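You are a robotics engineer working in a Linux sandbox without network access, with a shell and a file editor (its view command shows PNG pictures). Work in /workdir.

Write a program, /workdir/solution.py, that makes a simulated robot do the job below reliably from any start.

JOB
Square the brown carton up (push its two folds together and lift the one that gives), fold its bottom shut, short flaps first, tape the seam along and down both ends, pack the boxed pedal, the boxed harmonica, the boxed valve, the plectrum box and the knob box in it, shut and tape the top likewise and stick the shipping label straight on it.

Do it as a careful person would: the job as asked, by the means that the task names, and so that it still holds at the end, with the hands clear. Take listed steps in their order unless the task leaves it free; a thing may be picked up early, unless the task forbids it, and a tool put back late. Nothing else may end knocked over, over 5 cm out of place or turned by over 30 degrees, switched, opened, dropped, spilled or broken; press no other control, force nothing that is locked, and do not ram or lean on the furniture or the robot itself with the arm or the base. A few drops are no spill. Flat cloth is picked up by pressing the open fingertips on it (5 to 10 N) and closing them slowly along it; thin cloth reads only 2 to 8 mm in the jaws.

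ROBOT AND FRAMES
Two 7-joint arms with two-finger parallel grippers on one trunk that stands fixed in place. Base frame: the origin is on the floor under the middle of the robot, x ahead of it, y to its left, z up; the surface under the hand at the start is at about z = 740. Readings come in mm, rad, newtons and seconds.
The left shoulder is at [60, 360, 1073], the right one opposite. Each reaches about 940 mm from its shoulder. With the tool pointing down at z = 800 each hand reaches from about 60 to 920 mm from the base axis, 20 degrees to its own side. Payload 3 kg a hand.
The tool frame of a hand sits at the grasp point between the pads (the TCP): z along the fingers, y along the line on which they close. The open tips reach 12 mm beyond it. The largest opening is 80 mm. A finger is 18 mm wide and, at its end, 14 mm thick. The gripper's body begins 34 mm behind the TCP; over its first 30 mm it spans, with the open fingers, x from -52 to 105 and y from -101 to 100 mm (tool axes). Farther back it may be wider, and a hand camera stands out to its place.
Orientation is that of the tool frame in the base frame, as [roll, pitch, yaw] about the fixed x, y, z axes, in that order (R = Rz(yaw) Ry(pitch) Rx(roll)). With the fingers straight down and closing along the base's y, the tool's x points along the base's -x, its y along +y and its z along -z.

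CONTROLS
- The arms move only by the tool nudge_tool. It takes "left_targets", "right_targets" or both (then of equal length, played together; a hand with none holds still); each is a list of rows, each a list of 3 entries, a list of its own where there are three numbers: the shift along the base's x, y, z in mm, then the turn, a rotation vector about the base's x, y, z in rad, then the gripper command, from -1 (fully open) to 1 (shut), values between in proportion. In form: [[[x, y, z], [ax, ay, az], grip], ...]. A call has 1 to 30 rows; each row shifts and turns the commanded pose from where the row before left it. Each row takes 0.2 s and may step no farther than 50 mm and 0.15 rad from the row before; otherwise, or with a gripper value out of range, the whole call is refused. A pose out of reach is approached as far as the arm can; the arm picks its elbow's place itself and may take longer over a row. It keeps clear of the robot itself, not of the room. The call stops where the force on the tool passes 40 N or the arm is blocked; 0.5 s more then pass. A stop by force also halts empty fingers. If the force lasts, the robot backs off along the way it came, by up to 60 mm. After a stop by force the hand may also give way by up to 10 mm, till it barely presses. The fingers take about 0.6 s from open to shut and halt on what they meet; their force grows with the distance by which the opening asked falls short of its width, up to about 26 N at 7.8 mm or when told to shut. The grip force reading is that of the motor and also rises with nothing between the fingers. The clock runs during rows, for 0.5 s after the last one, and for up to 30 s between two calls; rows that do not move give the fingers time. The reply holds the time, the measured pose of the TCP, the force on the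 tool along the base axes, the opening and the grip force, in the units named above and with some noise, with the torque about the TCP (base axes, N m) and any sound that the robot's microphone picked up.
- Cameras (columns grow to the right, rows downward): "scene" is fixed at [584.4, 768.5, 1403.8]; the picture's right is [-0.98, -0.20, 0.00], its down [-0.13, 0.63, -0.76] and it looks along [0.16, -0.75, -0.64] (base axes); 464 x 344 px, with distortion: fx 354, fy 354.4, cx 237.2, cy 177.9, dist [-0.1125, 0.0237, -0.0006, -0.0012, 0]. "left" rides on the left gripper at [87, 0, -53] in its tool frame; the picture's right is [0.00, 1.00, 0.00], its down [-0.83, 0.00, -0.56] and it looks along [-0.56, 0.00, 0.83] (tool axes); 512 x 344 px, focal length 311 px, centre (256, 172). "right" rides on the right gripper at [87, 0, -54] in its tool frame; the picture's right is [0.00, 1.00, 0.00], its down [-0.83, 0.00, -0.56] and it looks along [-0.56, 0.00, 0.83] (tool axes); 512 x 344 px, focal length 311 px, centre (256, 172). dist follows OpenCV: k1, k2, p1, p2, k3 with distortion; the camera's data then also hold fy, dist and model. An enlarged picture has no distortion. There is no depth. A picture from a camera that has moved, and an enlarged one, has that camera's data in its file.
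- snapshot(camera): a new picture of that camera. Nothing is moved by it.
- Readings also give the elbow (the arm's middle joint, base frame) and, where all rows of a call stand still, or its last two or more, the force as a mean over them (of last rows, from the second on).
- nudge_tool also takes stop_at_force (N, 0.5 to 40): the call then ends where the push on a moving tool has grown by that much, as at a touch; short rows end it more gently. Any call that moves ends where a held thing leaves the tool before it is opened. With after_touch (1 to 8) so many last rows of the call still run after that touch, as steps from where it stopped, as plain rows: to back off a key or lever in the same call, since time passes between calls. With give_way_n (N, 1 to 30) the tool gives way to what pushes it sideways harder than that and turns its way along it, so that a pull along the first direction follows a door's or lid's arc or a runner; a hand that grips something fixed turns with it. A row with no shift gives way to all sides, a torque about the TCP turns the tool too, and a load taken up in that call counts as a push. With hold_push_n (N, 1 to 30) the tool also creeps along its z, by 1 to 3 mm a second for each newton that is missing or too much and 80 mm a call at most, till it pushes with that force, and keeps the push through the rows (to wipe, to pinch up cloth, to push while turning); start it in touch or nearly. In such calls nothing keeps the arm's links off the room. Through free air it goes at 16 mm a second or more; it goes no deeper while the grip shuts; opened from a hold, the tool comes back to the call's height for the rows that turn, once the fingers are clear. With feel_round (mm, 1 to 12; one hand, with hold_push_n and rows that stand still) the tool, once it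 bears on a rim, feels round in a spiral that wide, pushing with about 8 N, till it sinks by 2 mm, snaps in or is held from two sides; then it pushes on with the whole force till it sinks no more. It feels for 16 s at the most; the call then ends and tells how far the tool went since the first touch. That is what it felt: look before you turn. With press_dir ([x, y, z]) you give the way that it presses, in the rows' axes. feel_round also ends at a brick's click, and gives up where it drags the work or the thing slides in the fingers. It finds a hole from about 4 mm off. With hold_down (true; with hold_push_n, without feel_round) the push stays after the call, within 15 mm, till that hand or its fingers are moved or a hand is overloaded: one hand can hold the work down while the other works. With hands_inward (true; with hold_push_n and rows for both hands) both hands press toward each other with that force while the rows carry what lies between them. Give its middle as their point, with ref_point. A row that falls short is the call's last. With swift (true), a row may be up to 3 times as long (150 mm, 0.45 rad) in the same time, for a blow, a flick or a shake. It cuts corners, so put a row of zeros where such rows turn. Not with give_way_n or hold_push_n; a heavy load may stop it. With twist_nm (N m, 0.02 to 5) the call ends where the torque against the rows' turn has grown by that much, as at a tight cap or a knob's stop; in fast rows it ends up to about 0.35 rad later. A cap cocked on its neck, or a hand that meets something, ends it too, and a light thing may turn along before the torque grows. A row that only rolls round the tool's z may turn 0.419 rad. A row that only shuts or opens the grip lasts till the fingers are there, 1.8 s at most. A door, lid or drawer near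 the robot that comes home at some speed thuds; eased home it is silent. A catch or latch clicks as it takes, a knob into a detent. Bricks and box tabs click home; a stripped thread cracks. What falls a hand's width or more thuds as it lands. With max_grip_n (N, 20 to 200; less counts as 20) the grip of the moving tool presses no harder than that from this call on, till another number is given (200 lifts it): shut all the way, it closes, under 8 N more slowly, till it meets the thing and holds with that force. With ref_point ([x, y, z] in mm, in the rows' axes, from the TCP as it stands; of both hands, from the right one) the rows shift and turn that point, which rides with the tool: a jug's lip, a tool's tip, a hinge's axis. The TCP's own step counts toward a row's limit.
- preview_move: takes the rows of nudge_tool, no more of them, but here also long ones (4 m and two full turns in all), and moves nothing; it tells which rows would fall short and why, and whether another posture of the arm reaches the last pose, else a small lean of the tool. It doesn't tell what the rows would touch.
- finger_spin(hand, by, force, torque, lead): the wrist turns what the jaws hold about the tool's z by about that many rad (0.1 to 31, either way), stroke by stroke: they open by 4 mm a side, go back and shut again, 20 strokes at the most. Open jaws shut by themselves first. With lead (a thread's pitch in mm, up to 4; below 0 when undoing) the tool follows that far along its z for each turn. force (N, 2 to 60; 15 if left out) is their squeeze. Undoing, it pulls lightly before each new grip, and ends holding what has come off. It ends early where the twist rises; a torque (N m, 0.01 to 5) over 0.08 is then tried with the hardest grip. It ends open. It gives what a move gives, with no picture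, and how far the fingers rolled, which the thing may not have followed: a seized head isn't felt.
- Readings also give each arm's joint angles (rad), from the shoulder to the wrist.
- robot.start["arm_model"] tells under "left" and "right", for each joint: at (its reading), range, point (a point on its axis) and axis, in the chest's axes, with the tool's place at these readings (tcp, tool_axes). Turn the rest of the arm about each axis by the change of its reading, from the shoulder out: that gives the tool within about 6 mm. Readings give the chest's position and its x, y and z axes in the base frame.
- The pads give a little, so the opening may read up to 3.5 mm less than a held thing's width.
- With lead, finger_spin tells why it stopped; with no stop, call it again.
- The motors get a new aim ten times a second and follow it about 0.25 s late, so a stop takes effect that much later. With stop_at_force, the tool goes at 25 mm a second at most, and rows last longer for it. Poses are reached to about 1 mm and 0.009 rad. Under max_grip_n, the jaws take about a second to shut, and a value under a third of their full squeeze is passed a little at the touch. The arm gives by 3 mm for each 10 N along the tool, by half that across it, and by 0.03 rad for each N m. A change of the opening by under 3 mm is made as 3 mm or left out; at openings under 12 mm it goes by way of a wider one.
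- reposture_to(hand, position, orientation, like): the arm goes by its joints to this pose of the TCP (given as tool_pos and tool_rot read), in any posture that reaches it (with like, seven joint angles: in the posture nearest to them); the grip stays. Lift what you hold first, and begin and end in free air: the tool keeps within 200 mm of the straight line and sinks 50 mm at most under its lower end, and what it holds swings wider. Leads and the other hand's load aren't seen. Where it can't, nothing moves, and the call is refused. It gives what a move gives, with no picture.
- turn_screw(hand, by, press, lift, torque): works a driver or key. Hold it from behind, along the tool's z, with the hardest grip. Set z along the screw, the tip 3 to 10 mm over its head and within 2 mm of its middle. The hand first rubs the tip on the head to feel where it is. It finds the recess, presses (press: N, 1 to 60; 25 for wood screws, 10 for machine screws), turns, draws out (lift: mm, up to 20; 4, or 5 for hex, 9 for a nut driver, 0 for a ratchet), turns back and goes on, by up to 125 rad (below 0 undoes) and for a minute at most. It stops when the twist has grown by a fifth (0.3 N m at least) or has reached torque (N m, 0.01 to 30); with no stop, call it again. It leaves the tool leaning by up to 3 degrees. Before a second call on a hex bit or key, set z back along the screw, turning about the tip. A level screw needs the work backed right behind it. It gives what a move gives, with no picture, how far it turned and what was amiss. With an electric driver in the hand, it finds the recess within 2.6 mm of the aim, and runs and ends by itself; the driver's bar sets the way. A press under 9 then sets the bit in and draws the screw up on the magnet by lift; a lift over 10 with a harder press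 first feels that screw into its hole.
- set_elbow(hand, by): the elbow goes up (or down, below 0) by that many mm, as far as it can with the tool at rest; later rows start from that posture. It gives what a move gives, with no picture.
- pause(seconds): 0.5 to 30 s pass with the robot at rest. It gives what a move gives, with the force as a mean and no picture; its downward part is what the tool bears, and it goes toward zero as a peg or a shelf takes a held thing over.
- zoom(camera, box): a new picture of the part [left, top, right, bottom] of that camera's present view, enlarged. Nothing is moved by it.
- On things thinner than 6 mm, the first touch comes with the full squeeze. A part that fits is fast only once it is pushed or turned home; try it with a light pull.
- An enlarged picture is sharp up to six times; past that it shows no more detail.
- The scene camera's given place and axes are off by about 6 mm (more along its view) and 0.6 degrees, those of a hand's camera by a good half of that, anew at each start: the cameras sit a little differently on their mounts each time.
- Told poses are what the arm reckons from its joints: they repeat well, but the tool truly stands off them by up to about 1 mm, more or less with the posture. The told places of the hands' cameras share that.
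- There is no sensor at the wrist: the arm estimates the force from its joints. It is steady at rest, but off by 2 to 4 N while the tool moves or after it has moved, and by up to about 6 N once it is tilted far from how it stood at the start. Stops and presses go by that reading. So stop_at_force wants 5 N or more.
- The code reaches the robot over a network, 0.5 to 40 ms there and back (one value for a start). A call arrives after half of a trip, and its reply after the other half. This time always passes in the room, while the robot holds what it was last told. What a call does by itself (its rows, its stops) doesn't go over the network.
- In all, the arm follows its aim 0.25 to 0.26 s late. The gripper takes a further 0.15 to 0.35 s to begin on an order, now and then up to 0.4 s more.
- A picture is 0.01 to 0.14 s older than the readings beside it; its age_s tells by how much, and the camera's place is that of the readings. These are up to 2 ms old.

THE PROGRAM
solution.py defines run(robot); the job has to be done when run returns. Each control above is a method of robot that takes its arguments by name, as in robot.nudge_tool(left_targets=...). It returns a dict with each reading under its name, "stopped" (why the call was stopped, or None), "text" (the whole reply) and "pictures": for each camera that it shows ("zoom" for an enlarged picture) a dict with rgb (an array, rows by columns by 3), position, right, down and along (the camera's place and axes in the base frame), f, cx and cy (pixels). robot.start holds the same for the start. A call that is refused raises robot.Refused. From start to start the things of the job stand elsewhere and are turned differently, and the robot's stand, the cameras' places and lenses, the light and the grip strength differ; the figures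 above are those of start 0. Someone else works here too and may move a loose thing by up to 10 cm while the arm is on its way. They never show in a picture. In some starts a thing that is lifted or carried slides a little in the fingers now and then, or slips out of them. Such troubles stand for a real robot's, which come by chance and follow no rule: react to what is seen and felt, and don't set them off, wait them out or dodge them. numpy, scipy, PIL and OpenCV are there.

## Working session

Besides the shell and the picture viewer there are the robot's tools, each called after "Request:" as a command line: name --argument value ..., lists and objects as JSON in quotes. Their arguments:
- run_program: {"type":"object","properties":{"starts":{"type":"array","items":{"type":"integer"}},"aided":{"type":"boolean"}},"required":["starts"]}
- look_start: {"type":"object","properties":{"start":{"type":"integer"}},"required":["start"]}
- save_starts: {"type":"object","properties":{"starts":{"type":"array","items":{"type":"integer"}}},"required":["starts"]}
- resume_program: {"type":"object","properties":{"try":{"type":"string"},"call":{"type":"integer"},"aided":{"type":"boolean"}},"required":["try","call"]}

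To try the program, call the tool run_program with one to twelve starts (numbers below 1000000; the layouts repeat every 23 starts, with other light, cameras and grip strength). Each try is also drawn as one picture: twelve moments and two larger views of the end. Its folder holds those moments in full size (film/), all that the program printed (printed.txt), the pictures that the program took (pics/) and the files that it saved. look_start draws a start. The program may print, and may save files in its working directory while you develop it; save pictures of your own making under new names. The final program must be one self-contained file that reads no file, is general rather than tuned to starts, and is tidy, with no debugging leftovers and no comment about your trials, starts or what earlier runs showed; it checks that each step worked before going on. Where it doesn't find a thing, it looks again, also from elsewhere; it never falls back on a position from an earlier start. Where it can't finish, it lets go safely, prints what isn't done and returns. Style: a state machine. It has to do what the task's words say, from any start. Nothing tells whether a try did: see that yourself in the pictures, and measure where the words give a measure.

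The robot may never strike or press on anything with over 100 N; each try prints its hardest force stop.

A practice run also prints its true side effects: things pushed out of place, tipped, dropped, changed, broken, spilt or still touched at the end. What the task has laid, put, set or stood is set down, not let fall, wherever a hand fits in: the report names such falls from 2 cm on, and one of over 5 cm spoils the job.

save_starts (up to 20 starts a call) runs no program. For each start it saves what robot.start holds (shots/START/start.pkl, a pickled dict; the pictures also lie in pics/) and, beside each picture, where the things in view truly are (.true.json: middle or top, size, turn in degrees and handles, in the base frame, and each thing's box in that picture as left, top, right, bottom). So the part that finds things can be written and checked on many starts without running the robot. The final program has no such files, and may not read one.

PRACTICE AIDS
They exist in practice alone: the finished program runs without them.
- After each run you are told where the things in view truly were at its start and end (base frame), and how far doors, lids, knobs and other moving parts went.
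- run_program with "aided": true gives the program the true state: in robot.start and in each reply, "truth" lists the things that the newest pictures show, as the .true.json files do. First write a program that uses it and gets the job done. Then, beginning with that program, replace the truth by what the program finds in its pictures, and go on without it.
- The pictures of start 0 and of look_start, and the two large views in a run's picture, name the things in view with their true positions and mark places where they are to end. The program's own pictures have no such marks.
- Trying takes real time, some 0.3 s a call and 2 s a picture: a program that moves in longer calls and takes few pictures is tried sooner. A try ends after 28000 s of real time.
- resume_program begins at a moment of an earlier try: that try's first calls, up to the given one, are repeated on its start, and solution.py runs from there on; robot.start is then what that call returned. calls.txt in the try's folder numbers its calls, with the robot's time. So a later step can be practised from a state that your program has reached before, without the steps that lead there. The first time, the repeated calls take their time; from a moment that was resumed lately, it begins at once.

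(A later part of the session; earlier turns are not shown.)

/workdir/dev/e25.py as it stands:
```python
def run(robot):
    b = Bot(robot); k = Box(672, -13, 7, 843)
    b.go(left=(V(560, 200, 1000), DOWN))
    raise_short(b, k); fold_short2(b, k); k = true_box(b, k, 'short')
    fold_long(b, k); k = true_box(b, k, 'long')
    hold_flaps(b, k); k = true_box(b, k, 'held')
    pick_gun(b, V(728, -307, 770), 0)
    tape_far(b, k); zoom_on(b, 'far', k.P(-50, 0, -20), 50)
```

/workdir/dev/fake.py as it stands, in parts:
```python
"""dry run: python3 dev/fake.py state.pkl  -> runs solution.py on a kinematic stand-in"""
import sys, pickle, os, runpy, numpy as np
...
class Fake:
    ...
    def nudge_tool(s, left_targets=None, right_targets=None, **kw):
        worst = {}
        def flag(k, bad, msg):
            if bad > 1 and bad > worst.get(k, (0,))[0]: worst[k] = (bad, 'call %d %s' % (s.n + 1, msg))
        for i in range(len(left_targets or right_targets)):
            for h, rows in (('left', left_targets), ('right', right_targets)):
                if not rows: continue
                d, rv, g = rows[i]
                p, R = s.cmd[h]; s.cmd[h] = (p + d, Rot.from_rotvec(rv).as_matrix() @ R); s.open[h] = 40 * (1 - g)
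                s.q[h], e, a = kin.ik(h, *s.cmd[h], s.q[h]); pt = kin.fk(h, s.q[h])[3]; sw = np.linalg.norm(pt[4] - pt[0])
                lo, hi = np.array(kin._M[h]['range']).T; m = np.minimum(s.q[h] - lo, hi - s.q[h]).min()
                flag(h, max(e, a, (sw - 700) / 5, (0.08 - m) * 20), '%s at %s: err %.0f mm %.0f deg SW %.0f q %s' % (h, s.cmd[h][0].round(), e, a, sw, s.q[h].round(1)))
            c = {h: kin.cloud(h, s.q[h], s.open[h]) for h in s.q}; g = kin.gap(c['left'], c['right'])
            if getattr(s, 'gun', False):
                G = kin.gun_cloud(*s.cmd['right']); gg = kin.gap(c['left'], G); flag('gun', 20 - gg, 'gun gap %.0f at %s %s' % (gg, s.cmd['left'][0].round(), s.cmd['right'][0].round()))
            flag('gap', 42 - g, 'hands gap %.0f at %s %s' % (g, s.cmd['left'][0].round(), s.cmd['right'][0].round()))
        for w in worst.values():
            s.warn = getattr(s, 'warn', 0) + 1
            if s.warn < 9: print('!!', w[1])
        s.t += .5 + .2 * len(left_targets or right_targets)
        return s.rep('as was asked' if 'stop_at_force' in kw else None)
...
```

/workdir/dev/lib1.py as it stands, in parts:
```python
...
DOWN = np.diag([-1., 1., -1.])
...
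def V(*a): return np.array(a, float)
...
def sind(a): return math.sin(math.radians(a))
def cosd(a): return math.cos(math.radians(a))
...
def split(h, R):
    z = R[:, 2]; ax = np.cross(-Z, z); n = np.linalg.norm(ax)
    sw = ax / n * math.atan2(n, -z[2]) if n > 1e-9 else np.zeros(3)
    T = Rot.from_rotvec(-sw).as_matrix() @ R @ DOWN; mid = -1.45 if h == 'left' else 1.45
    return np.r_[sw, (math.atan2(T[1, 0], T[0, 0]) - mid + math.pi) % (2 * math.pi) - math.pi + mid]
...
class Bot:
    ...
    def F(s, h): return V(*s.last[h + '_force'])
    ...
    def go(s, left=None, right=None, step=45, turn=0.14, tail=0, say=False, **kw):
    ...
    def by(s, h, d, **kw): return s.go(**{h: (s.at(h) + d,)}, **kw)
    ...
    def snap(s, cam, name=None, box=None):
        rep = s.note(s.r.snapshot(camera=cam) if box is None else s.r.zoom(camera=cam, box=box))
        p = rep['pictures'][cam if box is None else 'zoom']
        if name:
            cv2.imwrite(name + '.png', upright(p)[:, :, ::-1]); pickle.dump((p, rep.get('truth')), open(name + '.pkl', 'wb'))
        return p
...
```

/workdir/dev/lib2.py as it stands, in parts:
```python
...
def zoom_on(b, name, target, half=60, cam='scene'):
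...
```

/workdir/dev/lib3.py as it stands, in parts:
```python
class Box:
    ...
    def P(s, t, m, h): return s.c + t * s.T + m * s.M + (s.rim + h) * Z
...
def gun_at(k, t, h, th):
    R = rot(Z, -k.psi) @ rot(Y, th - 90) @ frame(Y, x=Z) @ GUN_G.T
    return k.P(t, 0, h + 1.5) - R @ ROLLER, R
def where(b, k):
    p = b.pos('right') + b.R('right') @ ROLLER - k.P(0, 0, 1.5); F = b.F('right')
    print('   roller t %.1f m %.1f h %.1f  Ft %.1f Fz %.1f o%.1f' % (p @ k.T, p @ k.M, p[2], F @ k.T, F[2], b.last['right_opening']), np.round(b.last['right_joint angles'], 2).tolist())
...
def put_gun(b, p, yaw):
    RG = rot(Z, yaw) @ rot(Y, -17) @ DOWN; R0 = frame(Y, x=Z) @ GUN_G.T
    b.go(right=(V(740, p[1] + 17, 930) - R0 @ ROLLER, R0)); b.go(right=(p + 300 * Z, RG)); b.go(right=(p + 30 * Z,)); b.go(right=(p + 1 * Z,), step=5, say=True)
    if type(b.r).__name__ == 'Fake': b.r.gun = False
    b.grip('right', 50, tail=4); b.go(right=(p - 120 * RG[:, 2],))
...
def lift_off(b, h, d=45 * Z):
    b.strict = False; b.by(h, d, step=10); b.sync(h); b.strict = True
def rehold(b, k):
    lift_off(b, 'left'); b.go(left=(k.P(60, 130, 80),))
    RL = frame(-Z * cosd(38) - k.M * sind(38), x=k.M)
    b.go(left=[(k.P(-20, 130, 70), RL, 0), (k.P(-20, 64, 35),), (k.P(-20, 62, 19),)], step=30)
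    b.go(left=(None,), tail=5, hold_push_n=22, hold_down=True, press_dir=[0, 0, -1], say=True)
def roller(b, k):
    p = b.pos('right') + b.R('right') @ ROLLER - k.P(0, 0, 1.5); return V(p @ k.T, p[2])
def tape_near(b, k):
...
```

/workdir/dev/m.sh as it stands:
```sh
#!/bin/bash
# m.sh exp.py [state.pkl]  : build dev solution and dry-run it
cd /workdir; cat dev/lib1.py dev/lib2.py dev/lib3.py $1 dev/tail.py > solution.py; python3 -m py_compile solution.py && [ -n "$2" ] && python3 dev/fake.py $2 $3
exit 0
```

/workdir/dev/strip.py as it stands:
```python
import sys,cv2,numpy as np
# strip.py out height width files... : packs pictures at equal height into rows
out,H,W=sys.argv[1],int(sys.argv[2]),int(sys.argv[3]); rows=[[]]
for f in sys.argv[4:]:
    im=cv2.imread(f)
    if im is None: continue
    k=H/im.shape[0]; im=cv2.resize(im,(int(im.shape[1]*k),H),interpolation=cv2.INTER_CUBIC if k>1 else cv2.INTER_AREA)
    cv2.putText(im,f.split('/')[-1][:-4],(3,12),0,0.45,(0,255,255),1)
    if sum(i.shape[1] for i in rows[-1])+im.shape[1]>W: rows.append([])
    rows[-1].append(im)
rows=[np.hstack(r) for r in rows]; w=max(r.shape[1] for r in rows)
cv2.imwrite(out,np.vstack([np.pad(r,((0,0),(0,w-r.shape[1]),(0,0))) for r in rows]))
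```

```bash
cd /workdir; python3 - <<'E'
s=open('dev/kin.py').read()
s+='''
def which(a, b):
    D = np.linalg.norm(a[0][:, None] - b[0][None], axis=2) - a[1][:, None] - b[1][None]; i, j = np.unravel_index(D.argmin(), D.shape)
    def nm(i, n):
        k = n - i
        return 'forearm' if k <= 10 else 'housing' if k <= 13 else 'link6' if k <= 16 else 'wrist' if k <= 21 else 'body' if i < len(_BODY) else 'finger'
    return nm(i, len(a[1])) + '/' + nm(j, len(b[1]))
'''
open('dev/kin.py','w').write(s)
s=open('dev/fake.py').read()
s=s.replace("flag('gap', 42 - g, 'hands gap %.0f at %s %s' % (g, s.cmd['left'][0].round(), s.cmd['right'][0].round()))","if g < 42: flag('gap', 42 - g, 'hands gap %.0f %s at %s %s' % (g, kin.which(c['left'], c['right']), s.cmd['left'][0].round(), s.cmd['right'][0].round()))")
open('dev/fake.py','w').write(s)
E
dev/m.sh dev/e25.py runs/050_start0/end.pkl; sed 's/7, 843/7, 917/' dev/e25.py > tmp/e.py; dev/m.sh tmp/e.py runs/050_start0/end.pkl;  dev/m.sh dev/e25.py
```

```text
!! call 18 hands gap 23 body/body at [656.  38. 862.] [688. -63. 861.]
!! call 19 hands gap 24 body/body at [656.  39. 859.] [687. -63. 858.]
!! call 21 hands gap 30 body/body at [657.  42. 870.] [687. -67. 869.]
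!! call 36 hands gap 22 link6/body at [613.  -5. 852.] [ 738.  -21. 1039.]
dry run ok 38 calls 101 s
!! call 18 hands gap 23 body/body at [656.  38. 936.] [688. -63. 935.]
!! call 19 hands gap 24 body/body at [656.  39. 933.] [687. -63. 932.]
!! call 21 hands gap 30 body/body at [657.  42. 944.] [687. -67. 943.]
!! call 36 hands gap 22 link6/body at [613.  -5. 926.] [ 738.  -21. 1113.]
dry run ok 38 calls 102 s
```

Request:
resume_program --try "runs/050_start0" --call 264 --aided true

```text
start 0: the program ran to its end; ended at 669 s after 41 calls; force stops 0; side effects: order carton back top is still touched; order carton front top is still touched; order gun is still touched; picture: runs/051_start0/film.png
truly, at the start (base frame, mm): brown carton middle [740.0, 44.0, 742.0], turned -88.0 degrees; boxed pedal middle [875.0, 295.0, 764.0], turned -90.0 degrees; brown carton inside top [695.0, 42.0, 818.0], turned -88.0 degrees; boxed harmonica middle [795.0, 295.0, 757.0], turned -90.0 degrees; boxed valve middle [725.0, 295.0, 759.0], turned -90.0 degrees; plectrum box middle [655.0, 337.0, 756.0], turned -90.0 degrees; knob box middle [655.0, 253.0, 758.0], turned -90.0 degrees; shipping label middle [774.0, -450.0, 815.0], turned -90.0 degrees; brown carton back bottom flap middle [657.0, -109.0, 751.0], turned to 0.0 degrees (shut 90.0, open 0.0); red tape gun middle [770.0, -290.0, 769.0], turned 0.0 degrees; brown carton back wall middle [745.0, -106.0, 751.0], turned to 178.0 degrees (shut 90.0, open 0.0); brown carton back top flap middle [834.0, -103.0, 751.0], turned to 0.0 degrees (shut 90.0, open 0.0); brown carton left bottom flap middle [654.0, 76.0, 748.0], turned to 0.0 degrees (shut 90.0, open 0.0); goods board middle [765.0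, 295.0, 744.0], turned -90.0 degrees; brown carton front bottom flap middle [651.0, 40.0, 742.0], turned to 0.0 degrees (shut 90.0, open 0.0); label feeder middle [800.0, -450.0, 777.0], turned -90.0 degrees
truly, at the end (base frame, mm): brown carton middle [660.0, -88.0, 792.0], turned 172.0 degrees; plectrum box middle [676.0, 278.0, 756.0], turned -86.0 degrees; shipping label middle [774.0, -450.0, 815.0], turned -90.0 degrees; brown carton right top flap middle [599.0, -2.0, 839.0], turned to 90.5 degrees (shut 90.0, open 0.0); brown carton front top flap middle [665.0, -50.0, 843.0], turned to 90.3 degrees (shut 90.0, open 0.0); brown carton back top flap middle [678.0, 26.0, 843.0], turned to 90.4 degrees (shut 90.0, open 0.0); red tape gun middle [771.0, -28.0, 1006.0], turned -10.0 degrees; brown carton right wall middle [561.0, 4.0, 792.0], turned to 90.7 degrees (shut 90.0, open 0.0); brown carton right bottom flap middle [599.0, -2.0, 745.0], turned to 89.7 degrees (shut 90.0, open 0.0); brown carton back wall middle [683.0, 64.0, 792.0], turned to 89.3 degrees (shut 90.0, open 0.0); brown carton left top flap middle [745.0, -21.0, 838.0], turned to 90.9 degrees (shut 90.0, open 0.0); brown carton front bottom flap middle [665.0, -50.0, 742.0], turned to 90.0 degrees (shut 90.0, open 0.0); brown carton left wall middle [783.0, -27.0, 792.0], turned to 90.7 degrees (shut 90.0, open 0.0); goods board middle [765.0, 295.0, 744.0], turned -90.0 degrees
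truly, parts that move: brown carton back bottom flap turns from 90 (shut) to 0 (open) degrees: 0 at the start, 0 to 90 on the way, 90 at the end; brown carton back wall turns from 90 (shut) to 0 (open) degrees: 178 at the start, 89.3 to 178 on the way, 89.3 at the end; brown carton back top flap turns from 90 (shut) to 0 (open) degrees: 0 at the start, -55.1 to 90.4 on the way, 90.4 at the end; brown carton left bottom flap turns from 90 (shut) to 0 (open) degrees: 0 at the start, 0 to 89.8 on the way, 89.7 at the end; brown carton front bottom flap turns from 90 (shut) to 0 (open) degrees: 0 at the start, 0 to 90.1 on the way, 90 at the end; brown carton front top flap turns from 90 (shut) to 0 (open) degrees: -55.5 at the start, -59.1 to 90.3 on the way, 90.3 at the end; brown carton right top flap turns from 90 (shut) to 0 (open) degrees: 0.1 at the start, -69.1 to 143.7 on the way, 90.5 at the end; brown carton left top flap turns from 90 (shut) to 0 (open) degrees: 0 at the start, -70.8 to 149.7 on the way, 90.9 at the end
t577 l p[532.   5. 904.] e1 F[-1. -2. -2.] o0.0 r p[814. -30. 904.] e1 F[ 2. -2.  1.] o0.0 
t583 l p[586.  -1. 833.] e4 F[5. 0. 4.] o0.0 r p[754. -23. 829.] e3 F[-5.  2.  4.] o0.0 
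t585 l p[582.  -2. 830.] e3 F[5. 1. 3.] o0.0 r p[757. -24. 829.] e3 F[-7.  1.  4.] o0.0 
t587 l p[582.  -2. 830.] e2 F[5. 1. 2.] o0.0 r p[757. -24. 828.] e3 F[-7.  1.  4.] o0.0 
t588 l p[582.  -2. 830.] e2 F[5. 1. 2.] o0.0 r p[757. -24. 828.] e3 F[-7.  1.  4.] o0.0 
> short t588 ([658, -87, 792], 172.0, 90) bb=90 bt=-55 bw=89 fb=90 ft=-59 lb=90 lt=150 lw=91 rb=90 rt=143 rw=91
> short t611 ([660, -88, 792], 172.0, 90) bt=-55 fb=90 ft=-56 lb=90 lt=91 rt=86 gun [ 66.7 126.9 190.6] FL [ 1. -0.  1.] FR [-1. -2. -2.] []
   box [670.7 -12.  792. ] 8.0
t622 l p[657.  37. 866.] e5 F[ 2. -3. 10.] o0.0 r p[685. -61. 866.] e5 F[-2.  2.  9.] o0.0 
t622 l p[657.  36. 862.] e7 F[ 2. -4. 12.] o0.0 r p[685. -60. 861.] e7 F[-0.  5. 10.] o0.0 
> long t633 ([660, -88, 792], 172.0, 90) bb=90 bt=46 fb=90 ft=48 lt=91 rb=90 rt=88 gun None FL [ 2.  0. -2.] FR [-1. -1. -3.] []
   box [670.7 -12.  792. ] 8.0
t642 l p[613.  -4. 858.] e0 F[-4.  4. 23.] o58.2 
> held t642 ([660, -88, 792], 172.0, 90) bb=90 bt=90 fb=90 ft=90 lb=90 lt=91 rb=90 rt=90 gun None FL [-4.  4. 23.] FR [ 0. -0. -2.] []
   box [670.7 -12.  792. ] 8.0
   roller t -142.1 m -0.8 h -62.4  Ft 0.9 Fz -7.3 o21.8 [0.11, 1.04, 0.2, 1.01, 1.28, 1.05, 1.18]
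   roller t -121.7 m -2.8 h -62.6  Ft -4.7 Fz -8.8 o22.4 [0.09, 0.93, 0.23, 1.22, 1.33, 1.0, 1.07]
   roller t -121.1 m -3.2 h -5.4  Ft -2.1 Fz -8.8 o22.4 [0.09, 0.84, 0.23, 1.23, 1.3, 1.01, 1.16]
   roller t -108.5 m -1.7 h 11.5  Ft -5.0 Fz 0.8 o22.8 [0.08, 0.77, 0.24, 1.32, 1.33, 1.0, 1.13]
   roller t -55.8 m -1.1 h 13.2  Ft -3.1 Fz 1.6 o28.2 [0.05, 0.56, 0.3, 1.65, 1.46, 0.92, 0.91]
> far t669 ([660, -88, 792], 172.0, 90) bt=90 fb=90 ft=90 lb=90 lt=91 rb=90 rt=90 gun [-40.3  29.8  13.1] FL [-3.  2. 22.] FR [ 3. -3.  2.] []
```

```bash
cd /workdir; cat runs/044_start0/printed.txt | cut -c1-150; cat runs/047_start0/printed.txt | cut -c1-100 | head -20; python3 dev/strip.py tmp/a.png 420 1200 runs/051_start0/held.png runs/051_start0/far.png; grep -n "left the\|slid" -r runs/051_start0/calls.txt | head; tail -12 runs/051_start0/calls.txt
```

```text
   roller t -144.0 m -0.2 h -61.3  Ft 2.6 Fz -6.0 o21.8 [0.06, 1.08, 0.33, 0.82, 1.07, 1.11, 1.38]
   roller t -123.5 m -1.3 h -61.8  Ft -2.7 Fz -6.2 o22.0 [0.02, 0.93, 0.36, 1.09, 1.13, 1.04, 1.26]
   roller t -122.3 m -1.5 h -4.3  Ft -1.4 Fz -7.2 o22.2 [0.02, 0.87, 0.36, 1.06, 1.11, 1.07, 1.35]
   roller t -101.3 m -0.5 h 12.1  Ft 0.5 Fz 2.3 o22.0 [0.0, 0.79, 0.37, 1.16, 1.13, 1.06, 1.36]
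   roller t -51.6 m -0.8 h 12.0  Ft 0.3 Fz 1.3 o21.8 [-0.06, 0.55, 0.44, 1.54, 1.27, 0.96, 1.12]
> far t287 ([673, -92, 866], -5.0, 90) bb=90 fb=90 lb=90 rb=90 gun [-40.2  16.7  13.7] FL [-3.  0. 22.] FR [-0.  0.  1.] []
t289 l p[622. -10. 960.] e13 F[ 2. -1. -3.] o60.0 
ERR ['time_s: 288.8', "left joints allow a turn about the tool's z of: [4.712, -2.094]", 'stops so far: 1, the hardest at 40 N']
t289 l p[621. -10. 965.] e13 F[ 1. -1. -4.] o60.0 
t297 l p[705.  44. 934.] e0 F[-4.  2. 22.] o0.0 
   roller t 25.8 m -2.3 h 8.3  Ft 0.6 Fz -0.5 o22.4 [-0.12, 0.05, 0.56, 2.23, 1.85, 0.86, 0.21]
   roller t 102.2 m -1.7 h 5.6  Ft 1.8 Fz -3.7 o22.6 [-0.0, -0.19, 0.65, 2.68, 2.44, 1.01, -0.68]
   roller t 126.1 m -2.0 h -7.9  Ft 1.4 Fz -6.9 o21.8 [0.02, -0.21, 0.66, 2.73, 2.5, 1.02, -0.7]
126.0   roller t 124.4 m -2.0 h -9.2  Ft 4.2 Fz -5.8 o21.8 [0.02, -0.21, 0.66, 2.72, 2.49, 1.02, -0.
124.5   roller t 124.0 m -1.8 h -9.4  Ft 7.1 Fz -6.3 o21.8 [0.02, -0.2, 0.66, 2.72, 2.48, 1.02, -0.6
123.0   roller t 123.0 m -1.6 h -9.9  Ft 7.3 Fz -7.0 o22.0 [0.02, -0.2, 0.66, 2.72, 2.48, 1.02, -0.6
121.5   roller t 121.7 m -1.6 h -10.7  Ft 8.0 Fz -5.2 o22.0 [0.02, -0.2, 0.66, 2.71, 2.48, 1.02, -0.
120.0   roller t 120.7 m -1.2 h -10.7  Ft 8.3 Fz -5.9 o22.4 [0.02, -0.19, 0.66, 2.71, 2.47, 1.02, -0
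   roller t 120.3 m -1.5 h -43.2  Ft 5.5 Fz -5.1 o22.4 [-0.0, -0.07, 0.66, 2.7, 2.48, 1.05, -0.8]
   roller t 119.9 m -2.3 h -75.3  Ft 7.7 Fz -4.6 o22.4 [-0.01, 0.06, 0.64, 2.69, 2.48, 1.08, -0.92]
> n0 t322 ([675, -92, 866], -5.0, 90) bb=90 fb=90 lb=90 rb=90 gun [-39.9  15.6  13.7] FL [ 0.  1. 22
   roller t 118.8 m -1.5 h -72.3  Ft 4.5 Fz -8.5 o22.4 [-0.03, -0.02, 0.62, 2.61, 2.33, 0.97, -0.49]
> n1 t325 ([675, -92, 866], -5.0, 90) bb=90 fb=90 lb=90 rb=90 gun [-40.6  15.2  13.3] FL [-0.  1. 22
   roller t 125.6 m 0.2 h -71.5  Ft 15.7 Fz -0.3 o22.6 [-0.04, -0.03, 0.6, 2.52, 2.15, 0.92, -0.13]
> n2 t327 None bb=90 bt=1 fb=90 lb=90 rb=90 gun [-40.7  14.4  13.3] FL [ 3.  0. 22.] FR [-16.  -2.  
   roller t 130.7 m 2.4 h -68.0  Ft 20.7 Fz 7.5 o23.6 [-0.06, -0.01, 0.58, 2.46, 2.04, 0.91, 0.1]
> n3 t328 None bb=90 bt=1 fb=90 lb=90 rb=90 gun [-40.6  12.9  14. ] FL [ 5.  0. 21.] FR [-21.   1.  
   roller t 166.3 m -1.8 h -72.4  Ft 1.3 Fz -7.3 o22.2 [-0.02, -0.1, 0.6, 2.56, 2.13, 0.92, 0.06]
294 642.1 s zoom
295 644.4 s nudge_tool
296 646.5 s nudge_tool
297 648.3 s nudge_tool
298 650.5 s nudge_tool
299 654.2 s nudge_tool
300 656.9 s nudge_tool
301 659.8 s nudge_tool
302 662.7 s nudge_tool
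303 665.8 s nudge_tool
304 669.2 s nudge_tool
305 669.2 s zoom
```

View /workdir/tmp/a.png

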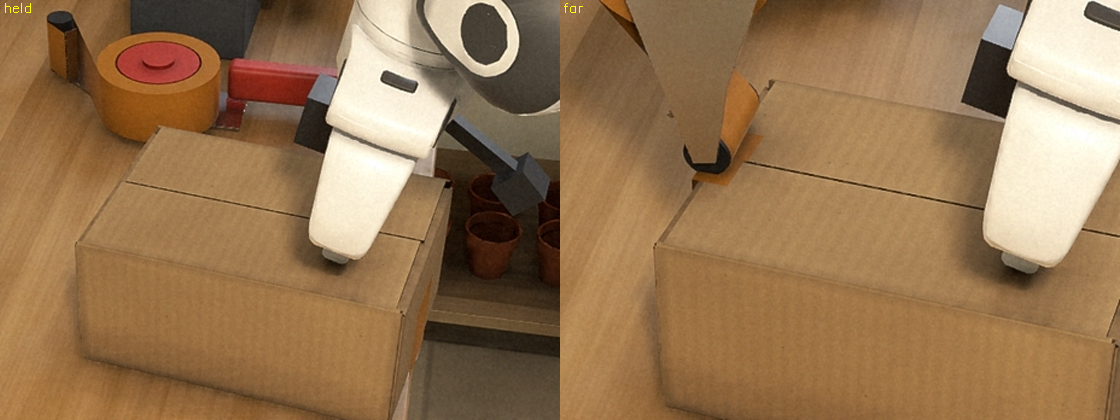

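```bash
cd /workdir; cat > dev/e26.py <<'E'
def gz(b, k, name):
    b.truth = {}; zoom_on(b, name, k.P(-100, 0, 10), 30)
def run(robot):
    b = Bot(robot); k = Box(670.7, -12, 8, 843); b.strict = False
    b.cmd['right'] = gun_at(k, -115, -4, 90); where(b, k); gz(b, k, 'a')
    for a in (30, 60, 90):
        b.go(right=gun_at(k, -113.5 - 8 * cosd(a), 13 * sind(a), 90), step=4); where(b, k)
    for n, (t, h) in enumerate(((-108, 13), (-103, 13), (-98, 13), (-98, 11), (-92, 11), (-92, 9.5), (-85, 9.5), (-75, 9.5), (-60, 9.5))):
        b.go(right=gun_at(k, t, h, 90), step=4); print(t, h, end=''); where(b, k)
        if n in (2, 4, 8): gz(b, k, 'b%d' % n)
E
dev/m.sh dev/e26.py
```

```text
(no output)
```

Request:
resume_program --try "runs/051_start0" --call 302 --aided true

```text
start 0: the program ran to its end; ended at 674 s after 17 calls; force stops 0; side effects: order carton back top is still touched; order carton front top is still touched; order gun is still touched; picture: runs/052_start0/film.png
truly, at the start (base frame, mm): brown carton middle [740.0, 44.0, 742.0], turned -88.0 degrees; boxed pedal middle [875.0, 295.0, 764.0], turned -90.0 degrees; brown carton inside top [695.0, 42.0, 818.0], turned -88.0 degrees; boxed harmonica middle [795.0, 295.0, 757.0], turned -90.0 degrees; boxed valve middle [725.0, 295.0, 759.0], turned -90.0 degrees; plectrum box middle [655.0, 337.0, 756.0], turned -90.0 degrees; knob box middle [655.0, 253.0, 758.0], turned -90.0 degrees; shipping label middle [774.0, -450.0, 815.0], turned -90.0 degrees; brown carton back bottom flap middle [657.0, -109.0, 751.0], turned to 0.0 degrees (shut 90.0, open 0.0); red tape gun middle [770.0, -290.0, 769.0], turned 0.0 degrees; brown carton back wall middle [745.0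, -106.0, 751.0], turned to 178.0 degrees (shut 90.0, open 0.0); brown carton back top flap middle [834.0, -103.0, 751.0], turned to 0.0 degrees (shut 90.0, open 0.0); brown carton left bottom flap middle [654.0, 76.0, 748.0], turned to 0.0 degrees (shut 90.0, open 0.0); goods board middle [765.0, 295.0, 744.0], turned -90.0 degrees; brown carton front bottom flap middle [651.0, 40.0, 742.0], turned to 0.0 degrees (shut 90.0, open 0.0); label feeder middle [800.0, -450.0, 777.0], turned -90.0 degrees
truly, at the end (base frame, mm): brown carton middle [660.0, -88.0, 792.0], turned 172.0 degrees; boxed pedal middle [668.0, -1.0, 761.0], turned -97.0 degrees; brown carton inside top [671.0, -12.0, 748.0], turned 172.0 degrees; boxed harmonica middle [690.0, -4.0, 790.0], turned -97.0 degrees; boxed valve middle [655.0, -1.0, 792.0], turned -98.0 degrees; plectrum box middle [676.0, 278.0, 756.0], turned -86.0 degrees; knob box middle [675.0, -23.0, 816.0], turned -98.0 degrees; shipping label middle [774.0, -450.0, 815.0], turned -90.0 degrees; brown carton right top flap middle [599.0, -2.0, 838.0], turned to 91.0 degrees (shut 90.0, open 0.0); brown carton front top flap middle [665.0, -50.0, 843.0], turned to 90.4 degrees (shut 90.0, open 0.0); brown carton back top flap middle [678.0, 26.0, 843.0], turned to 90.4 degrees (shut 90.0, open 0.0); red tape gun middle [779.0, -29.0, 998.0], turned 70.0 degrees; brown carton right wall middle [561.0, 4.0, 792.0], turned to 90.7 degrees (shut 90.0, open 0.0); brown carton right bottom flap middle [599.0, -2.0, 745.0], turned to 89.7 degrees (shut 90.0, open 0.0); brown carton back wall middle [683.0, 64.0, 792.0], turned to 89.3 degrees (shut 90.0, open 0.0); brown carton left top flap middle [745.0, -21.0, 838.0], turned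 to 91.0 degrees (shut 90.0, open 0.0)
truly, parts that move: brown carton back bottom flap turns from 90 (shut) to 0 (open) degrees: 0 at the start, 0 to 90 on the way, 90 at the end; brown carton back wall turns from 90 (shut) to 0 (open) degrees: 178 at the start, 89.3 to 178 on the way, 89.3 at the end; brown carton back top flap turns from 90 (shut) to 0 (open) degrees: 0 at the start, -54.9 to 90.4 on the way, 90.4 at the end; brown carton left bottom flap turns from 90 (shut) to 0 (open) degrees: 0 at the start, 0 to 89.8 on the way, 89.7 at the end; brown carton front bottom flap turns from 90 (shut) to 0 (open) degrees: 0 at the start, 0 to 90 on the way, 90 at the end; brown carton right top flap turns from 90 (shut) to 0 (open) degrees: -39.6 at the start, -39.6 to 143.7 on the way, 91 at the end; brown carton left top flap turns from 90 (shut) to 0 (open) degrees: -40.7 at the start, -40.7 to 149.7 on the way, 91 at the end; brown carton front top flap turns from 90 (shut) to 0 (open) degrees: -55.4 at the start, -55.5 to 90.4 on the way, 90.4 at the end
   roller t -120.0 m -3.3 h -5.4  Ft -2.7 Fz -8.7 o22.4 [0.09, 0.84, 0.22, 1.22, 1.3, 1.02, 1.17]
> a t663 ([660, -88, 792], 172.0, 90) bt=90 ft=90 lt=91 rb=90 rt=90 gun [-44.3  18.   13.4] FL [-4.  2. 23.] FR [ 3. -1. -9.] []
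   roller t -121.6 m -2.6 h 6.6  Ft -0.8 Fz -7.1 o22.2 [0.09, 0.85, 0.22, 1.2, 1.29, 1.03, 1.21]
   roller t -117.9 m -2.3 h 10.6  Ft 0.0 Fz -6.3 o22.0 [0.09, 0.83, 0.22, 1.22, 1.29, 1.03, 1.21]
   roller t -116.5 m -1.6 h 12.6  Ft -2.1 Fz -5.8 o22.0 [0.09, 0.82, 0.23, 1.24, 1.3, 1.02, 1.19]
-108 13   roller t -112.5 m -1.6 h 15.1  Ft -3.3 Fz -3.2 o22.0 [0.08, 0.79, 0.23, 1.27, 1.31, 1.02, 1.18]
-103 13   roller t -101.9 m -1.2 h 16.2  Ft -0.1 Fz -0.5 o22.0 [0.08, 0.78, 0.24, 1.3, 1.31, 1.02, 1.19]
-98 13   roller t -96.7 m -1.6 h 16.2  Ft -1.0 Fz -0.6 o21.8 [0.08, 0.76, 0.24, 1.32, 1.32, 1.01, 1.18]
> b2 t668 ([660, -88, 792], 172.0, 90) bt=90 ft=90 lt=91 rb=90 rt=91 gun [-44.8  17.1  13.7] FL [-4.  2. 24.] FR [ 1.  0. -1.] []
-98 11   roller t -96.4 m -1.5 h 16.2  Ft -1.2 Fz 2.0 o21.8 [0.08, 0.76, 0.24, 1.32, 1.32, 1.01, 1.18]
-92 11   roller t -91.4 m -1.1 h 16.1  Ft -0.5 Fz 3.0 o21.8 [0.08, 0.74, 0.24, 1.35, 1.33, 1.0, 1.16]
> b4 t670 ([660, -88, 792], 172.0, 90) bt=90 ft=90 lt=91 rb=90 rt=91 gun [-44.8  16.3  13.2] FL [-4.  2. 24.] FR [ 0. -1.  3.] []
-92 9.5   roller t -91.5 m -1.0 h 15.9  Ft -0.6 Fz 6.5 o21.8 [0.08, 0.74, 0.24, 1.35, 1.33, 1.01, 1.16]
-85 9.5   roller t -84.0 m -0.6 h 15.9  Ft -1.0 Fz 6.8 o21.8 [0.07, 0.72, 0.25, 1.39, 1.34, 1.0, 1.14]
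-75 9.5   roller t -74.6 m -0.9 h 16.0  Ft -0.6 Fz 8.0 o21.8 [0.07, 0.69, 0.26, 1.44, 1.36, 0.99, 1.12]
-60 9.5   roller t -59.7 m -0.8 h 16.2  Ft -0.7 Fz 5.6 o21.8 [0.06, 0.64, 0.27, 1.51, 1.38, 0.98, 1.09]
> b8 t674 ([660, -88, 792], 172.0, 90) bt=90 ft=90 lt=91 rb=90 rt=91 gun [-44.8  16.9  13.9] FL [-3.  2. 24.] FR [ 1. -1.  6.] []
```

```bash
cd /workdir
cat > dev/e27.py <<'E'
def run(robot):
    global ROLLER
    b = Bot(robot); k = Box(670.7, -12, 8, 843)
    b.cmd['right'] = gun_at(k, -60, 9.5, 90)
    ROLLER = ROLLER - 4.1 * V(cosd(17.4), 0, -sind(17.4))
    if type(b.r).__name__ == 'Fake': b.r.gun = True
    b.go(right=gun_at(k, -50, 8.5, 85), step=5); where(b, k)
    rehold(b, k)
    tape_near(b, k); t = roller(b, k)[0]
    for n, (t, h, th) in enumerate(((127, -74, 40), (138, -74, 55), (142, -74, 62), (175, -74, 62))):
        b.go(right=gun_at(k, t, h, th), step=5, turn=.05); where(b, k)
        if n in (1, 3): zoom_on(b, 'n%d' % (n + 1), k.P(100, 0, -20), 40)
    lift_off(b, 'left'); b.by('left', 40 * Z + 80 * k.M)
    b.go(right=[gun_at(k, 175, 40, 60), (gun_at(k, 175, 40, 60)[0] - 200 * k.M,)])
    put_gun(b, V(728, -307, 770) + 4 * X * -1, 0)
    b.go(left=(k.P(190, 0, 70), DOWN, 80), say=True); b.snap('left', 'near')
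    b.go(left=(k.P(0, 250, 170), DOWN, 80), right=(V(600, -450, 1000), DOWN, 80)); b.snap('right', 'feeder')
    zoom_on(b, 'n5', k.P(0, 0, -20), 50)
E
dev/m.sh dev/e27.py runs/052_start0/end.pkl; tail -1 runs/052_start0/calls.txt
```

```text
!! call 1 hands gap 21 link6/body at [614.  -4. 858.] [ 736.  -23. 1050.]
dry run ok 1 calls 2 s
319 674.2 s zoom
```

```bash
cd /workdir; sed -i "s/    if type(b.r).__name__ == 'Fake': b.r.gun = True/    if type(b.r).__name__ == 'Fake': b.r.gun = True; b.sync('right')/" dev/e27.py; dev/m.sh dev/e27.py runs/052_start0/end.pkl
```

```text
!! call 1 hands gap 21 link6/body at [614.  -4. 858.] [ 737.  -22. 1043.]
!! call 2 hands gap 17 wrist/body at [614.  -4. 903.] [ 737.  -22. 1043.]
!! call 3 hands gap 23 body/body at [619.  39. 910.] [ 737.  -22. 1043.]
!! call 6 gun gap 19 at [699.  47. 862.] [ 591.   -1. 1028.]
dry run ok 41 calls 70 s
```

Request:
resume_program --try "runs/052_start0" --call 319 --aided true

```text
start 0: the program ran to its end; ended at 745 s after 37 calls; force stops 0; side effects: none; picture: runs/053_start0/film.png
truly, at the start (base frame, mm): brown carton middle [740.0, 44.0, 742.0], turned -88.0 degrees; boxed pedal middle [875.0, 295.0, 764.0], turned -90.0 degrees; brown carton inside top [695.0, 42.0, 818.0], turned -88.0 degrees; boxed harmonica middle [795.0, 295.0, 757.0], turned -90.0 degrees; boxed valve middle [725.0, 295.0, 759.0], turned -90.0 degrees; plectrum box middle [655.0, 337.0, 756.0], turned -90.0 degrees; knob box middle [655.0, 253.0, 758.0], turned -90.0 degrees; shipping label middle [774.0, -450.0, 815.0], turned -90.0 degrees; brown carton back bottom flap middle [657.0, -109.0, 751.0], turned to 0.0 degrees (shut 90.0, open 0.0); red tape gun middle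 [770.0, -290.0, 769.0], turned 0.0 degrees; brown carton back wall middle [745.0, -106.0, 751.0], turned to 178.0 degrees (shut 90.0, open 0.0); brown carton back top flap middle [834.0, -103.0, 751.0], turned to 0.0 degrees (shut 90.0, open 0.0); brown carton left bottom flap middle [654.0, 76.0, 748.0], turned to 0.0 degrees (shut 90.0, open 0.0); goods board middle [765.0, 295.0, 744.0], turned -90.0 degrees; brown carton front bottom flap middle [651.0, 40.0, 742.0], turned to 0.0 degrees (shut 90.0, open 0.0); label feeder middle [800.0, -450.0, 777.0], turned -90.0 degrees
truly, at the end (base frame, mm): brown carton middle [661.0, -88.0, 792.0], turned 172.0 degrees; plectrum box middle [676.0, 278.0, 756.0], turned -86.0 degrees; shipping label middle [774.0, -450.0, 815.0], turned -90.0 degrees; cress seedling middle [550.0, -670.0, 913.0], turned 80.0 degrees; brown carton back top flap middle [679.0, 26.0, 843.0], turned to 90.4 degrees (shut 90.0, open 0.0); brown carton back wall middle [684.0, 64.0, 792.0], turned to 89.3 degrees (shut 90.0, open 0.0); goods board middle [765.0, 295.0, 744.0], turned -90.0 degrees; label feeder middle [800.0, -450.0, 777.0], turned -90.0 degrees; brown carton right top flap middle [599.0, -2.0, 839.0], turned to 90.5 degrees (shut 90.0, open 0.0); brown carton front top flap middle [666.0, -50.0, 843.0], turned to 90.3 degrees (shut 90.0, open 0.0); red tape gun middle [766.0, -292.0, 769.0], turned 0.0 degrees; brown carton back bottom flap middle [679.0, 26.0, 742.0], turned to 90.0 degrees (shut 90.0, open 0.0); brown carton right wall middle [562.0, 4.0, 792.0], turned to 90.7 degrees (shut 90.0, open 0.0); moisture meter middle [219.0, -668.0, 873.0], turned 170.0 degrees; kitchen scale tare button middle [844.0,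 595.0, 899.0], slid to -0.0 (shut 0.0, open 2.0); carton leaflet middle [1090.0, 210.0, 873.0], turned -90.0 degrees
truly, parts that move: brown carton back bottom flap turns from 90 (shut) to 0 (open) degrees: 0 at the start, 0 to 90 on the way, 90 at the end; brown carton back wall turns from 90 (shut) to 0 (open) degrees: 178 at the start, 89.3 to 178 on the way, 89.3 at the end; brown carton back top flap turns from 90 (shut) to 0 (open) degrees: 0 at the start, 0 to 90.4 on the way, 90.4 at the end; brown carton left bottom flap turns from 90 (shut) to 0 (open) degrees: 0 at the start, 0 to 0 on the way, 0 at the end; brown carton front bottom flap turns from 90 (shut) to 0 (open) degrees: 0 at the start, 0 to 90 on the way, 90 at the end; brown carton right top flap turns from 90 (shut) to 0 (open) degrees: 90 at the start, 90 to 91 on the way, 90.5 at the end; brown carton front top flap turns from 90 (shut) to 0 (open) degrees: 90.3 at the start, 90.3 to 90.4 on the way, 90.3 at the end; brown carton right wall turns from 90 (shut) to 0 (open) degrees: 90.7 at the start, 90.7 to 90.7 on the way, 90.7 at the end
   roller t -49.0 m -1.8 h 11.9  Ft -0.3 Fz -1.1 o21.8 [0.05, 0.56, 0.3, 1.64, 1.44, 0.93, 0.95]
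t678 l p[613.  -2. 893.] e11 F[ 0.  1. -2.] o59.6 
t686 l p[700.  45. 860.] e0 F[-5.  3. 21.] o0.0 
   roller t 30.7 m -2.7 h 9.0  Ft -0.8 Fz -2.8 o22.4 [0.07, 0.14, 0.42, 2.28, 2.03, 0.83, -0.02]
   roller t 105.9 m -3.4 h 5.4  Ft 0.6 Fz -3.3 o22.6 [0.19, 0.05, 0.5, 2.67, 2.61, 1.06, -0.98]
   roller t 130.3 m -3.8 h -9.2  Ft 1.3 Fz -5.4 o21.8 [0.21, 0.06, 0.52, 2.71, 2.67, 1.08, -1.01]
126.0   roller t 126.8 m -3.8 h -8.6  Ft 2.1 Fz -6.8 o21.8 [0.21, 0.07, 0.52, 2.71, 2.66, 1.09, -1.02]
124.5   roller t 125.4 m -3.9 h -8.0  Ft 3.8 Fz -7.2 o21.8 [0.2, 0.07, 0.52, 2.7, 2.66, 1.09, -1.01]
123.0   roller t 123.8 m -3.0 h -8.6  Ft 3.0 Fz -8.8 o21.8 [0.2, 0.07, 0.51, 2.7, 2.66, 1.09, -1.02]
121.5   roller t 123.0 m -3.8 h -9.2  Ft 4.1 Fz -8.1 o21.8 [0.2, 0.08, 0.51, 2.7, 2.65, 1.09, -1.01]
120.0   roller t 123.0 m -4.0 h -9.8  Ft 5.6 Fz -8.9 o21.8 [0.2, 0.07, 0.51, 2.7, 2.65, 1.09, -1.0]
118.5   roller t 122.3 m -3.8 h -10.4  Ft 7.5 Fz -8.5 o22.0 [0.2, 0.07, 0.51, 2.7, 2.64, 1.08, -1.0]
   roller t 122.3 m -2.9 h -42.7  Ft 5.2 Fz -5.2 o22.0 [0.2, 0.2, 0.49, 2.67, 2.63, 1.14, -1.09]
   roller t 121.8 m -3.7 h -75.0  Ft 5.4 Fz -5.8 o22.0 [0.2, 0.32, 0.46, 2.64, 2.61, 1.19, -1.16]
   roller t 127.0 m -4.1 h -74.2  Ft 2.7 Fz -8.0 o22.0 [0.16, 0.2, 0.48, 2.6, 2.51, 1.02, -0.77]
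   roller t 138.3 m -3.8 h -74.1  Ft 2.8 Fz -8.5 o22.0 [0.12, 0.15, 0.48, 2.52, 2.33, 0.91, -0.34]
> n2 t717 None bt=90 fb=90 ft=90 lt=91 rt=91 gun [-44.1  16.1  13. ] FL [-3.  2. 23.] FR [-3. -2. -8.] []
   roller t 144.6 m -3.6 h -74.2  Ft 7.1 Fz -4.7 o22.0 [0.1, 0.15, 0.48, 2.48, 2.24, 0.88, -0.14]
   roller t 176.1 m -3.1 h -74.4  Ft 0.5 Fz -7.7 o22.0 [0.12, 0.1, 0.5, 2.55, 2.3, 0.9, -0.16]
> n4 t721 ([661, -88, 792], 172.0, 90) bt=90 fb=90 ft=90 lt=91 rt=91 gun [-44.   16.3  12.7] FL [-3.  2. 23.] FR [-1. -1. -8.] []
t722 l p[700.  46. 895.] e10 F[ 1.  1. -1.] o0.0 
t736 r p[ 721. -310.  770.] e4 F[ 0.  1. -6.] o21.8 
t743 l p[484.  15. 913.] e1 F[2. 2. 0.] o79.6 
> n5 t745 ([661, -88, 792], 172.0, 90) bb=90 bt=90 ft=90 rt=90 gun [-169.3  160.1  231.3] FL [ 0.  1. -1.] FR [-0. -0. -3.] []
```

```bash
cd /workdir; r=runs/053_start0; python3 dev/strip.py tmp/a.png 330 1400 $r/n2.png $r/n4.png $r/n5.png $r/near.png $r/feeder.png; tail -1 $r/calls.txt
```

```text
356 744.9 s zoom
```

View /workdir/tmp/a.png

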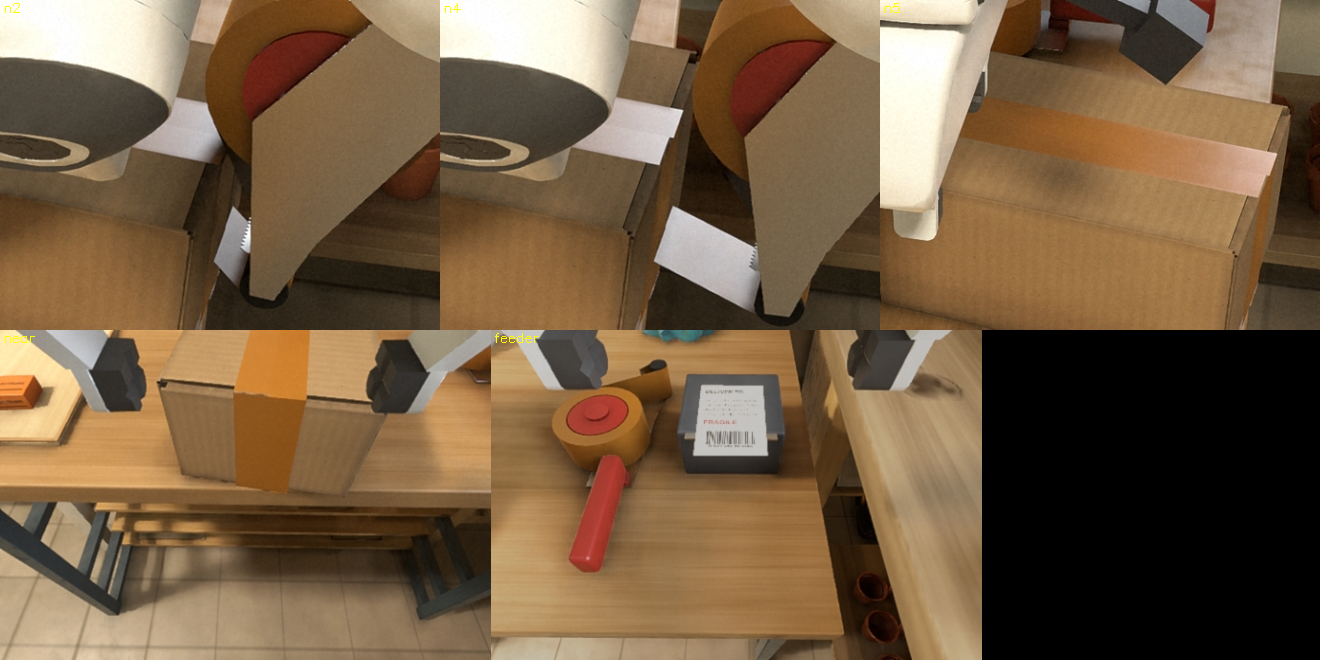

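```bash
cd /workdir; sed -n 319,346p runs/053_start0/calls.txt | awk '{printf "%s:%s:%s ", $1,$2,substr($4,1,1)}'; cat > dev/e28.py <<'E'
def heard(rep): return [l[:60] for l in rep['text'].split('\n') if l.startswith('heard')]
def run(robot):
    global ROLLER
    b = Bot(robot); k = Box(670.7, -12, 8, 843); b.strict = False
    ROLLER = ROLLER - 4.1 * V(cosd(17.4), 0, -sind(17.4))
    b.cmd['right'] = gun_at(k, 118.5, -72, 25)
    for t, h, th in ((120, -72, 30), (121, -72, 35), (122, -72, 40), (123, -72, 43), (124, -72, 46), (125, -74, 48), (125, -78, 48), (125, -82, 48), (130, -82, 48), (136, -82, 48), (145, -80, 48), (170, -72, 48)):
        rep = b.go(right=gun_at(k, t, h, th), step=5, turn=.05); p = roller(b, k); F = b.F('right')
        print(t, h, th, p, (F @ k.T).round(), F[2].round(), b.last['right_opening'], heard(rep))
    zoom_on(b, 'n', k.P(100, 0, -20), 40)
E
dev/m.sh dev/e28.py
```

```text
319:674.2:z 320:675.9:n 321:677.6:n 322:679.5:n 323:684.2:n 324:685.9:n 325:692.6:n 326:698.9:n 327:702.0:n 328:703.1:n 329:704.3:n 330:705.4:n 331:706.5:n 332:707.6:n 333:708.7:n 334:710.6:n 335:712.5:n 336:714.8:n 337:717.3:n 338:717.3:s 339:717.3:z 340:718.7:n 341:720.6:n 342:720.6:z 343:722.1:n 344:723.0:n 345:725.2:n 346:728.2:n 
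```

Request:
resume_program --try "runs/053_start0" --call 335 --aided true

```text
start 0: the program ran to its end; ended at 725 s after 14 calls; force stops 0; side effects: order carton back top is still touched; order gun is still touched; picture: runs/054_start0/film.png
truly, at the start (base frame, mm): brown carton middle [740.0, 44.0, 742.0], turned -88.0 degrees; boxed pedal middle [875.0, 295.0, 764.0], turned -90.0 degrees; brown carton inside top [695.0, 42.0, 818.0], turned -88.0 degrees; boxed harmonica middle [795.0, 295.0, 757.0], turned -90.0 degrees; boxed valve middle [725.0, 295.0, 759.0], turned -90.0 degrees; plectrum box middle [655.0, 337.0, 756.0], turned -90.0 degrees; knob box middle [655.0, 253.0, 758.0], turned -90.0 degrees; shipping label middle [774.0, -450.0, 815.0], turned -90.0 degrees; brown carton back bottom flap middle [657.0, -109.0, 751.0], turned to 0.0 degrees (shut 90.0, open 0.0); red tape gun middle [770.0, -290.0, 769.0], turned 0.0 degrees; brown carton back wall middle [745.0, -106.0, 751.0], turned to 178.0 degrees (shut 90.0, open 0.0); brown carton back top flap middle [834.0, -103.0, 751.0], turned to 0.0 degrees (shut 90.0, open 0.0); brown carton left bottom flap middle [654.0, 76.0, 748.0], turned to 0.0 degrees (shut 90.0, open 0.0); goods board middle [765.0, 295.0, 744.0], turned -90.0 degrees; brown carton front bottom flap middle [651.0, 40.0, 742.0], turned to 0.0 degrees (shut 90.0, open 0.0); label feeder middle [800.0, -450.0, 777.0], turned -90.0 degrees
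truly, at the end (base frame, mm): brown carton middle [661.0, -88.0, 792.0], turned 172.0 degrees; plectrum box middle [676.0, 278.0, 756.0], turned -86.0 degrees; knob box middle [676.0, -23.0, 816.0], turned -98.0 degrees; shipping label middle [774.0, -450.0, 815.0], turned -90.0 degrees; brown carton back top flap middle [679.0, 26.0, 843.0], turned to 90.4 degrees (shut 90.0, open 0.0); brown carton back wall middle [684.0, 64.0, 792.0], turned to 89.3 degrees (shut 90.0, open 0.0); red tape gun middle [442.0, 15.0, 910.0], turned -8.0 degrees; brown carton left top flap middle [746.0, -21.0, 838.0], turned to 91.1 degrees (shut 90.0, open 0.0); brown carton front top flap middle [666.0, -50.0, 843.0], turned to 90.3 degrees (shut 90.0, open 0.0); brown carton right top flap middle [600.0, -2.0, 839.0], turned to 90.7 degrees (shut 90.0, open 0.0); brown carton left wall middle [783.0, -27.0, 792.0], turned to 90.7 degrees (shut 90.0, open 0.0); brown carton front bottom flap middle [666.0, -50.0, 742.0], turned to 90.0 degrees (shut 90.0, open 0.0); brown carton right wall middle [562.0, 4.0, 792.0], turned to 90.7 degrees (shut 90.0, open 0.0); goods board middle [765.0, 295.0, 744.0], turned -90.0 degrees; carton leaflet middle [1090.0, 210.0, 873.0], turned -90.0 degrees
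truly, parts that move: brown carton back bottom flap turns from 90 (shut) to 0 (open) degrees: 0 at the start, 0 to 0 on the way, 0 at the end; brown carton back wall turns from 90 (shut) to 0 (open) degrees: 178 at the start, 89.3 to 178 on the way, 89.3 at the end; brown carton back top flap turns from 90 (shut) to 0 (open) degrees: 0 at the start, 0 to 90.4 on the way, 90.4 at the end; brown carton left bottom flap turns from 90 (shut) to 0 (open) degrees: 0 at the start, 0 to 0 on the way, 0 at the end; brown carton front bottom flap turns from 90 (shut) to 0 (open) degrees: 0 at the start, 0 to 90 on the way, 90 at the end; brown carton right top flap turns from 90 (shut) to 0 (open) degrees: 91 at the start, 90.7 to 91 on the way, 90.7 at the end; brown carton front top flap turns from 90 (shut) to 0 (open) degrees: 90.4 at the start, 90.3 to 90.4 on the way, 90.3 at the end; brown carton right wall turns from 90 (shut) to 0 (open) degrees: 90.7 at the start, 90.7 to 90.7 on the way, 90.7 at the end
120 -72 30 [121.7 -73.5] 4.0 -9.0 22.0 []
121 -72 35 [121.8 -72. ] 3.0 -9.0 22.0 []
122 -72 40 [122.9 -73. ] 2.0 -8.0 22.0 []
123 -72 43 [123.9 -72.5] 3.0 -8.0 22.0 []
124 -72 46 [124.8 -73.5] 0.0 -6.0 22.0 []
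125 -74 48 [125.8 -75.1] 3.0 -8.0 22.0 []
125 -78 48 [126.4 -79.4] 2.0 -7.0 22.0 []
125 -82 48 [127.9 -82.8] 5.0 -4.0 22.0 []
130 -82 48 [131.2 -82.8] 1.0 -8.0 22.0 []
136 -82 48 [136.8 -83.4] 1.0 -8.0 22.0 []
145 -80 48 [146.1 -80.8] -2.0 -8.0 22.0 []
170 -72 48 [170.9 -73.2] 1.0 -9.0 22.0 []
> n t725 ([661, -88, 792], 172.0, 90) bt=90 fb=90 ft=90 lt=91 rt=91 gun [-43.9  16.3  12.7] FL [-1.  1. 22.] FR [-1. -2. -9.] []
```

```bash
cd /workdir; python3 dev/strip.py tmp/a.png 500 1400 runs/054_start0/n.png; grep -n "rip" runs/*/printed.txt | cut -c1-260 | head
```

```text
runs/024_start0/printed.txt:4:> grip t123 None bw=91 lw=89 rw=89
runs/025_start0/printed.txt:3:> grip t123 None bw=91 lw=89 rw=89
runs/026_start0/printed.txt:1:grip t122.4 Fy 9.6 -9.6 z 848.7 849.6 left wall [728, 182, 819] 88.9 right wall [758, -40, 819] 88.9
runs/028_start0/printed.txt:2:grip F [-1.  9.  2.] [ -2. -11.  -2.] z 824.6 l [729, 182, 819] 88.3 r [758, -40, 819] 88.3
runs/028_start0/printed.txt:8:grip F [-2.  8.  0.] [ -1. -10.  -2.] z 824.8 l [729, 182, 819] 87.3 r [759, -40, 819] 87.3
runs/028_start0/printed.txt:14:grip F [-0. 14.  2.] [-1. -9. -1.] z 824.9 l [731, 177, 818] 68.8 r [766, -38, 868] 68.8
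runs/028_start0/printed.txt:20:grip F [-1. 11. -0.] [ -2. -10.  -2.] z 837.7 l [730, 184, 818] 84.1 r [765, -37, 818] 84.1
runs/045_start0/printed.txt:4:ERR ['time_s: 302.5', 'right hand out of reach, approached as far as the arm can: row 26 (row 26: the arm would meet the other arm; short by 6.0 mm and 0.017 rad)', "right joints allow a turn about the tool's z of: [0.175, 0.0]", 
```

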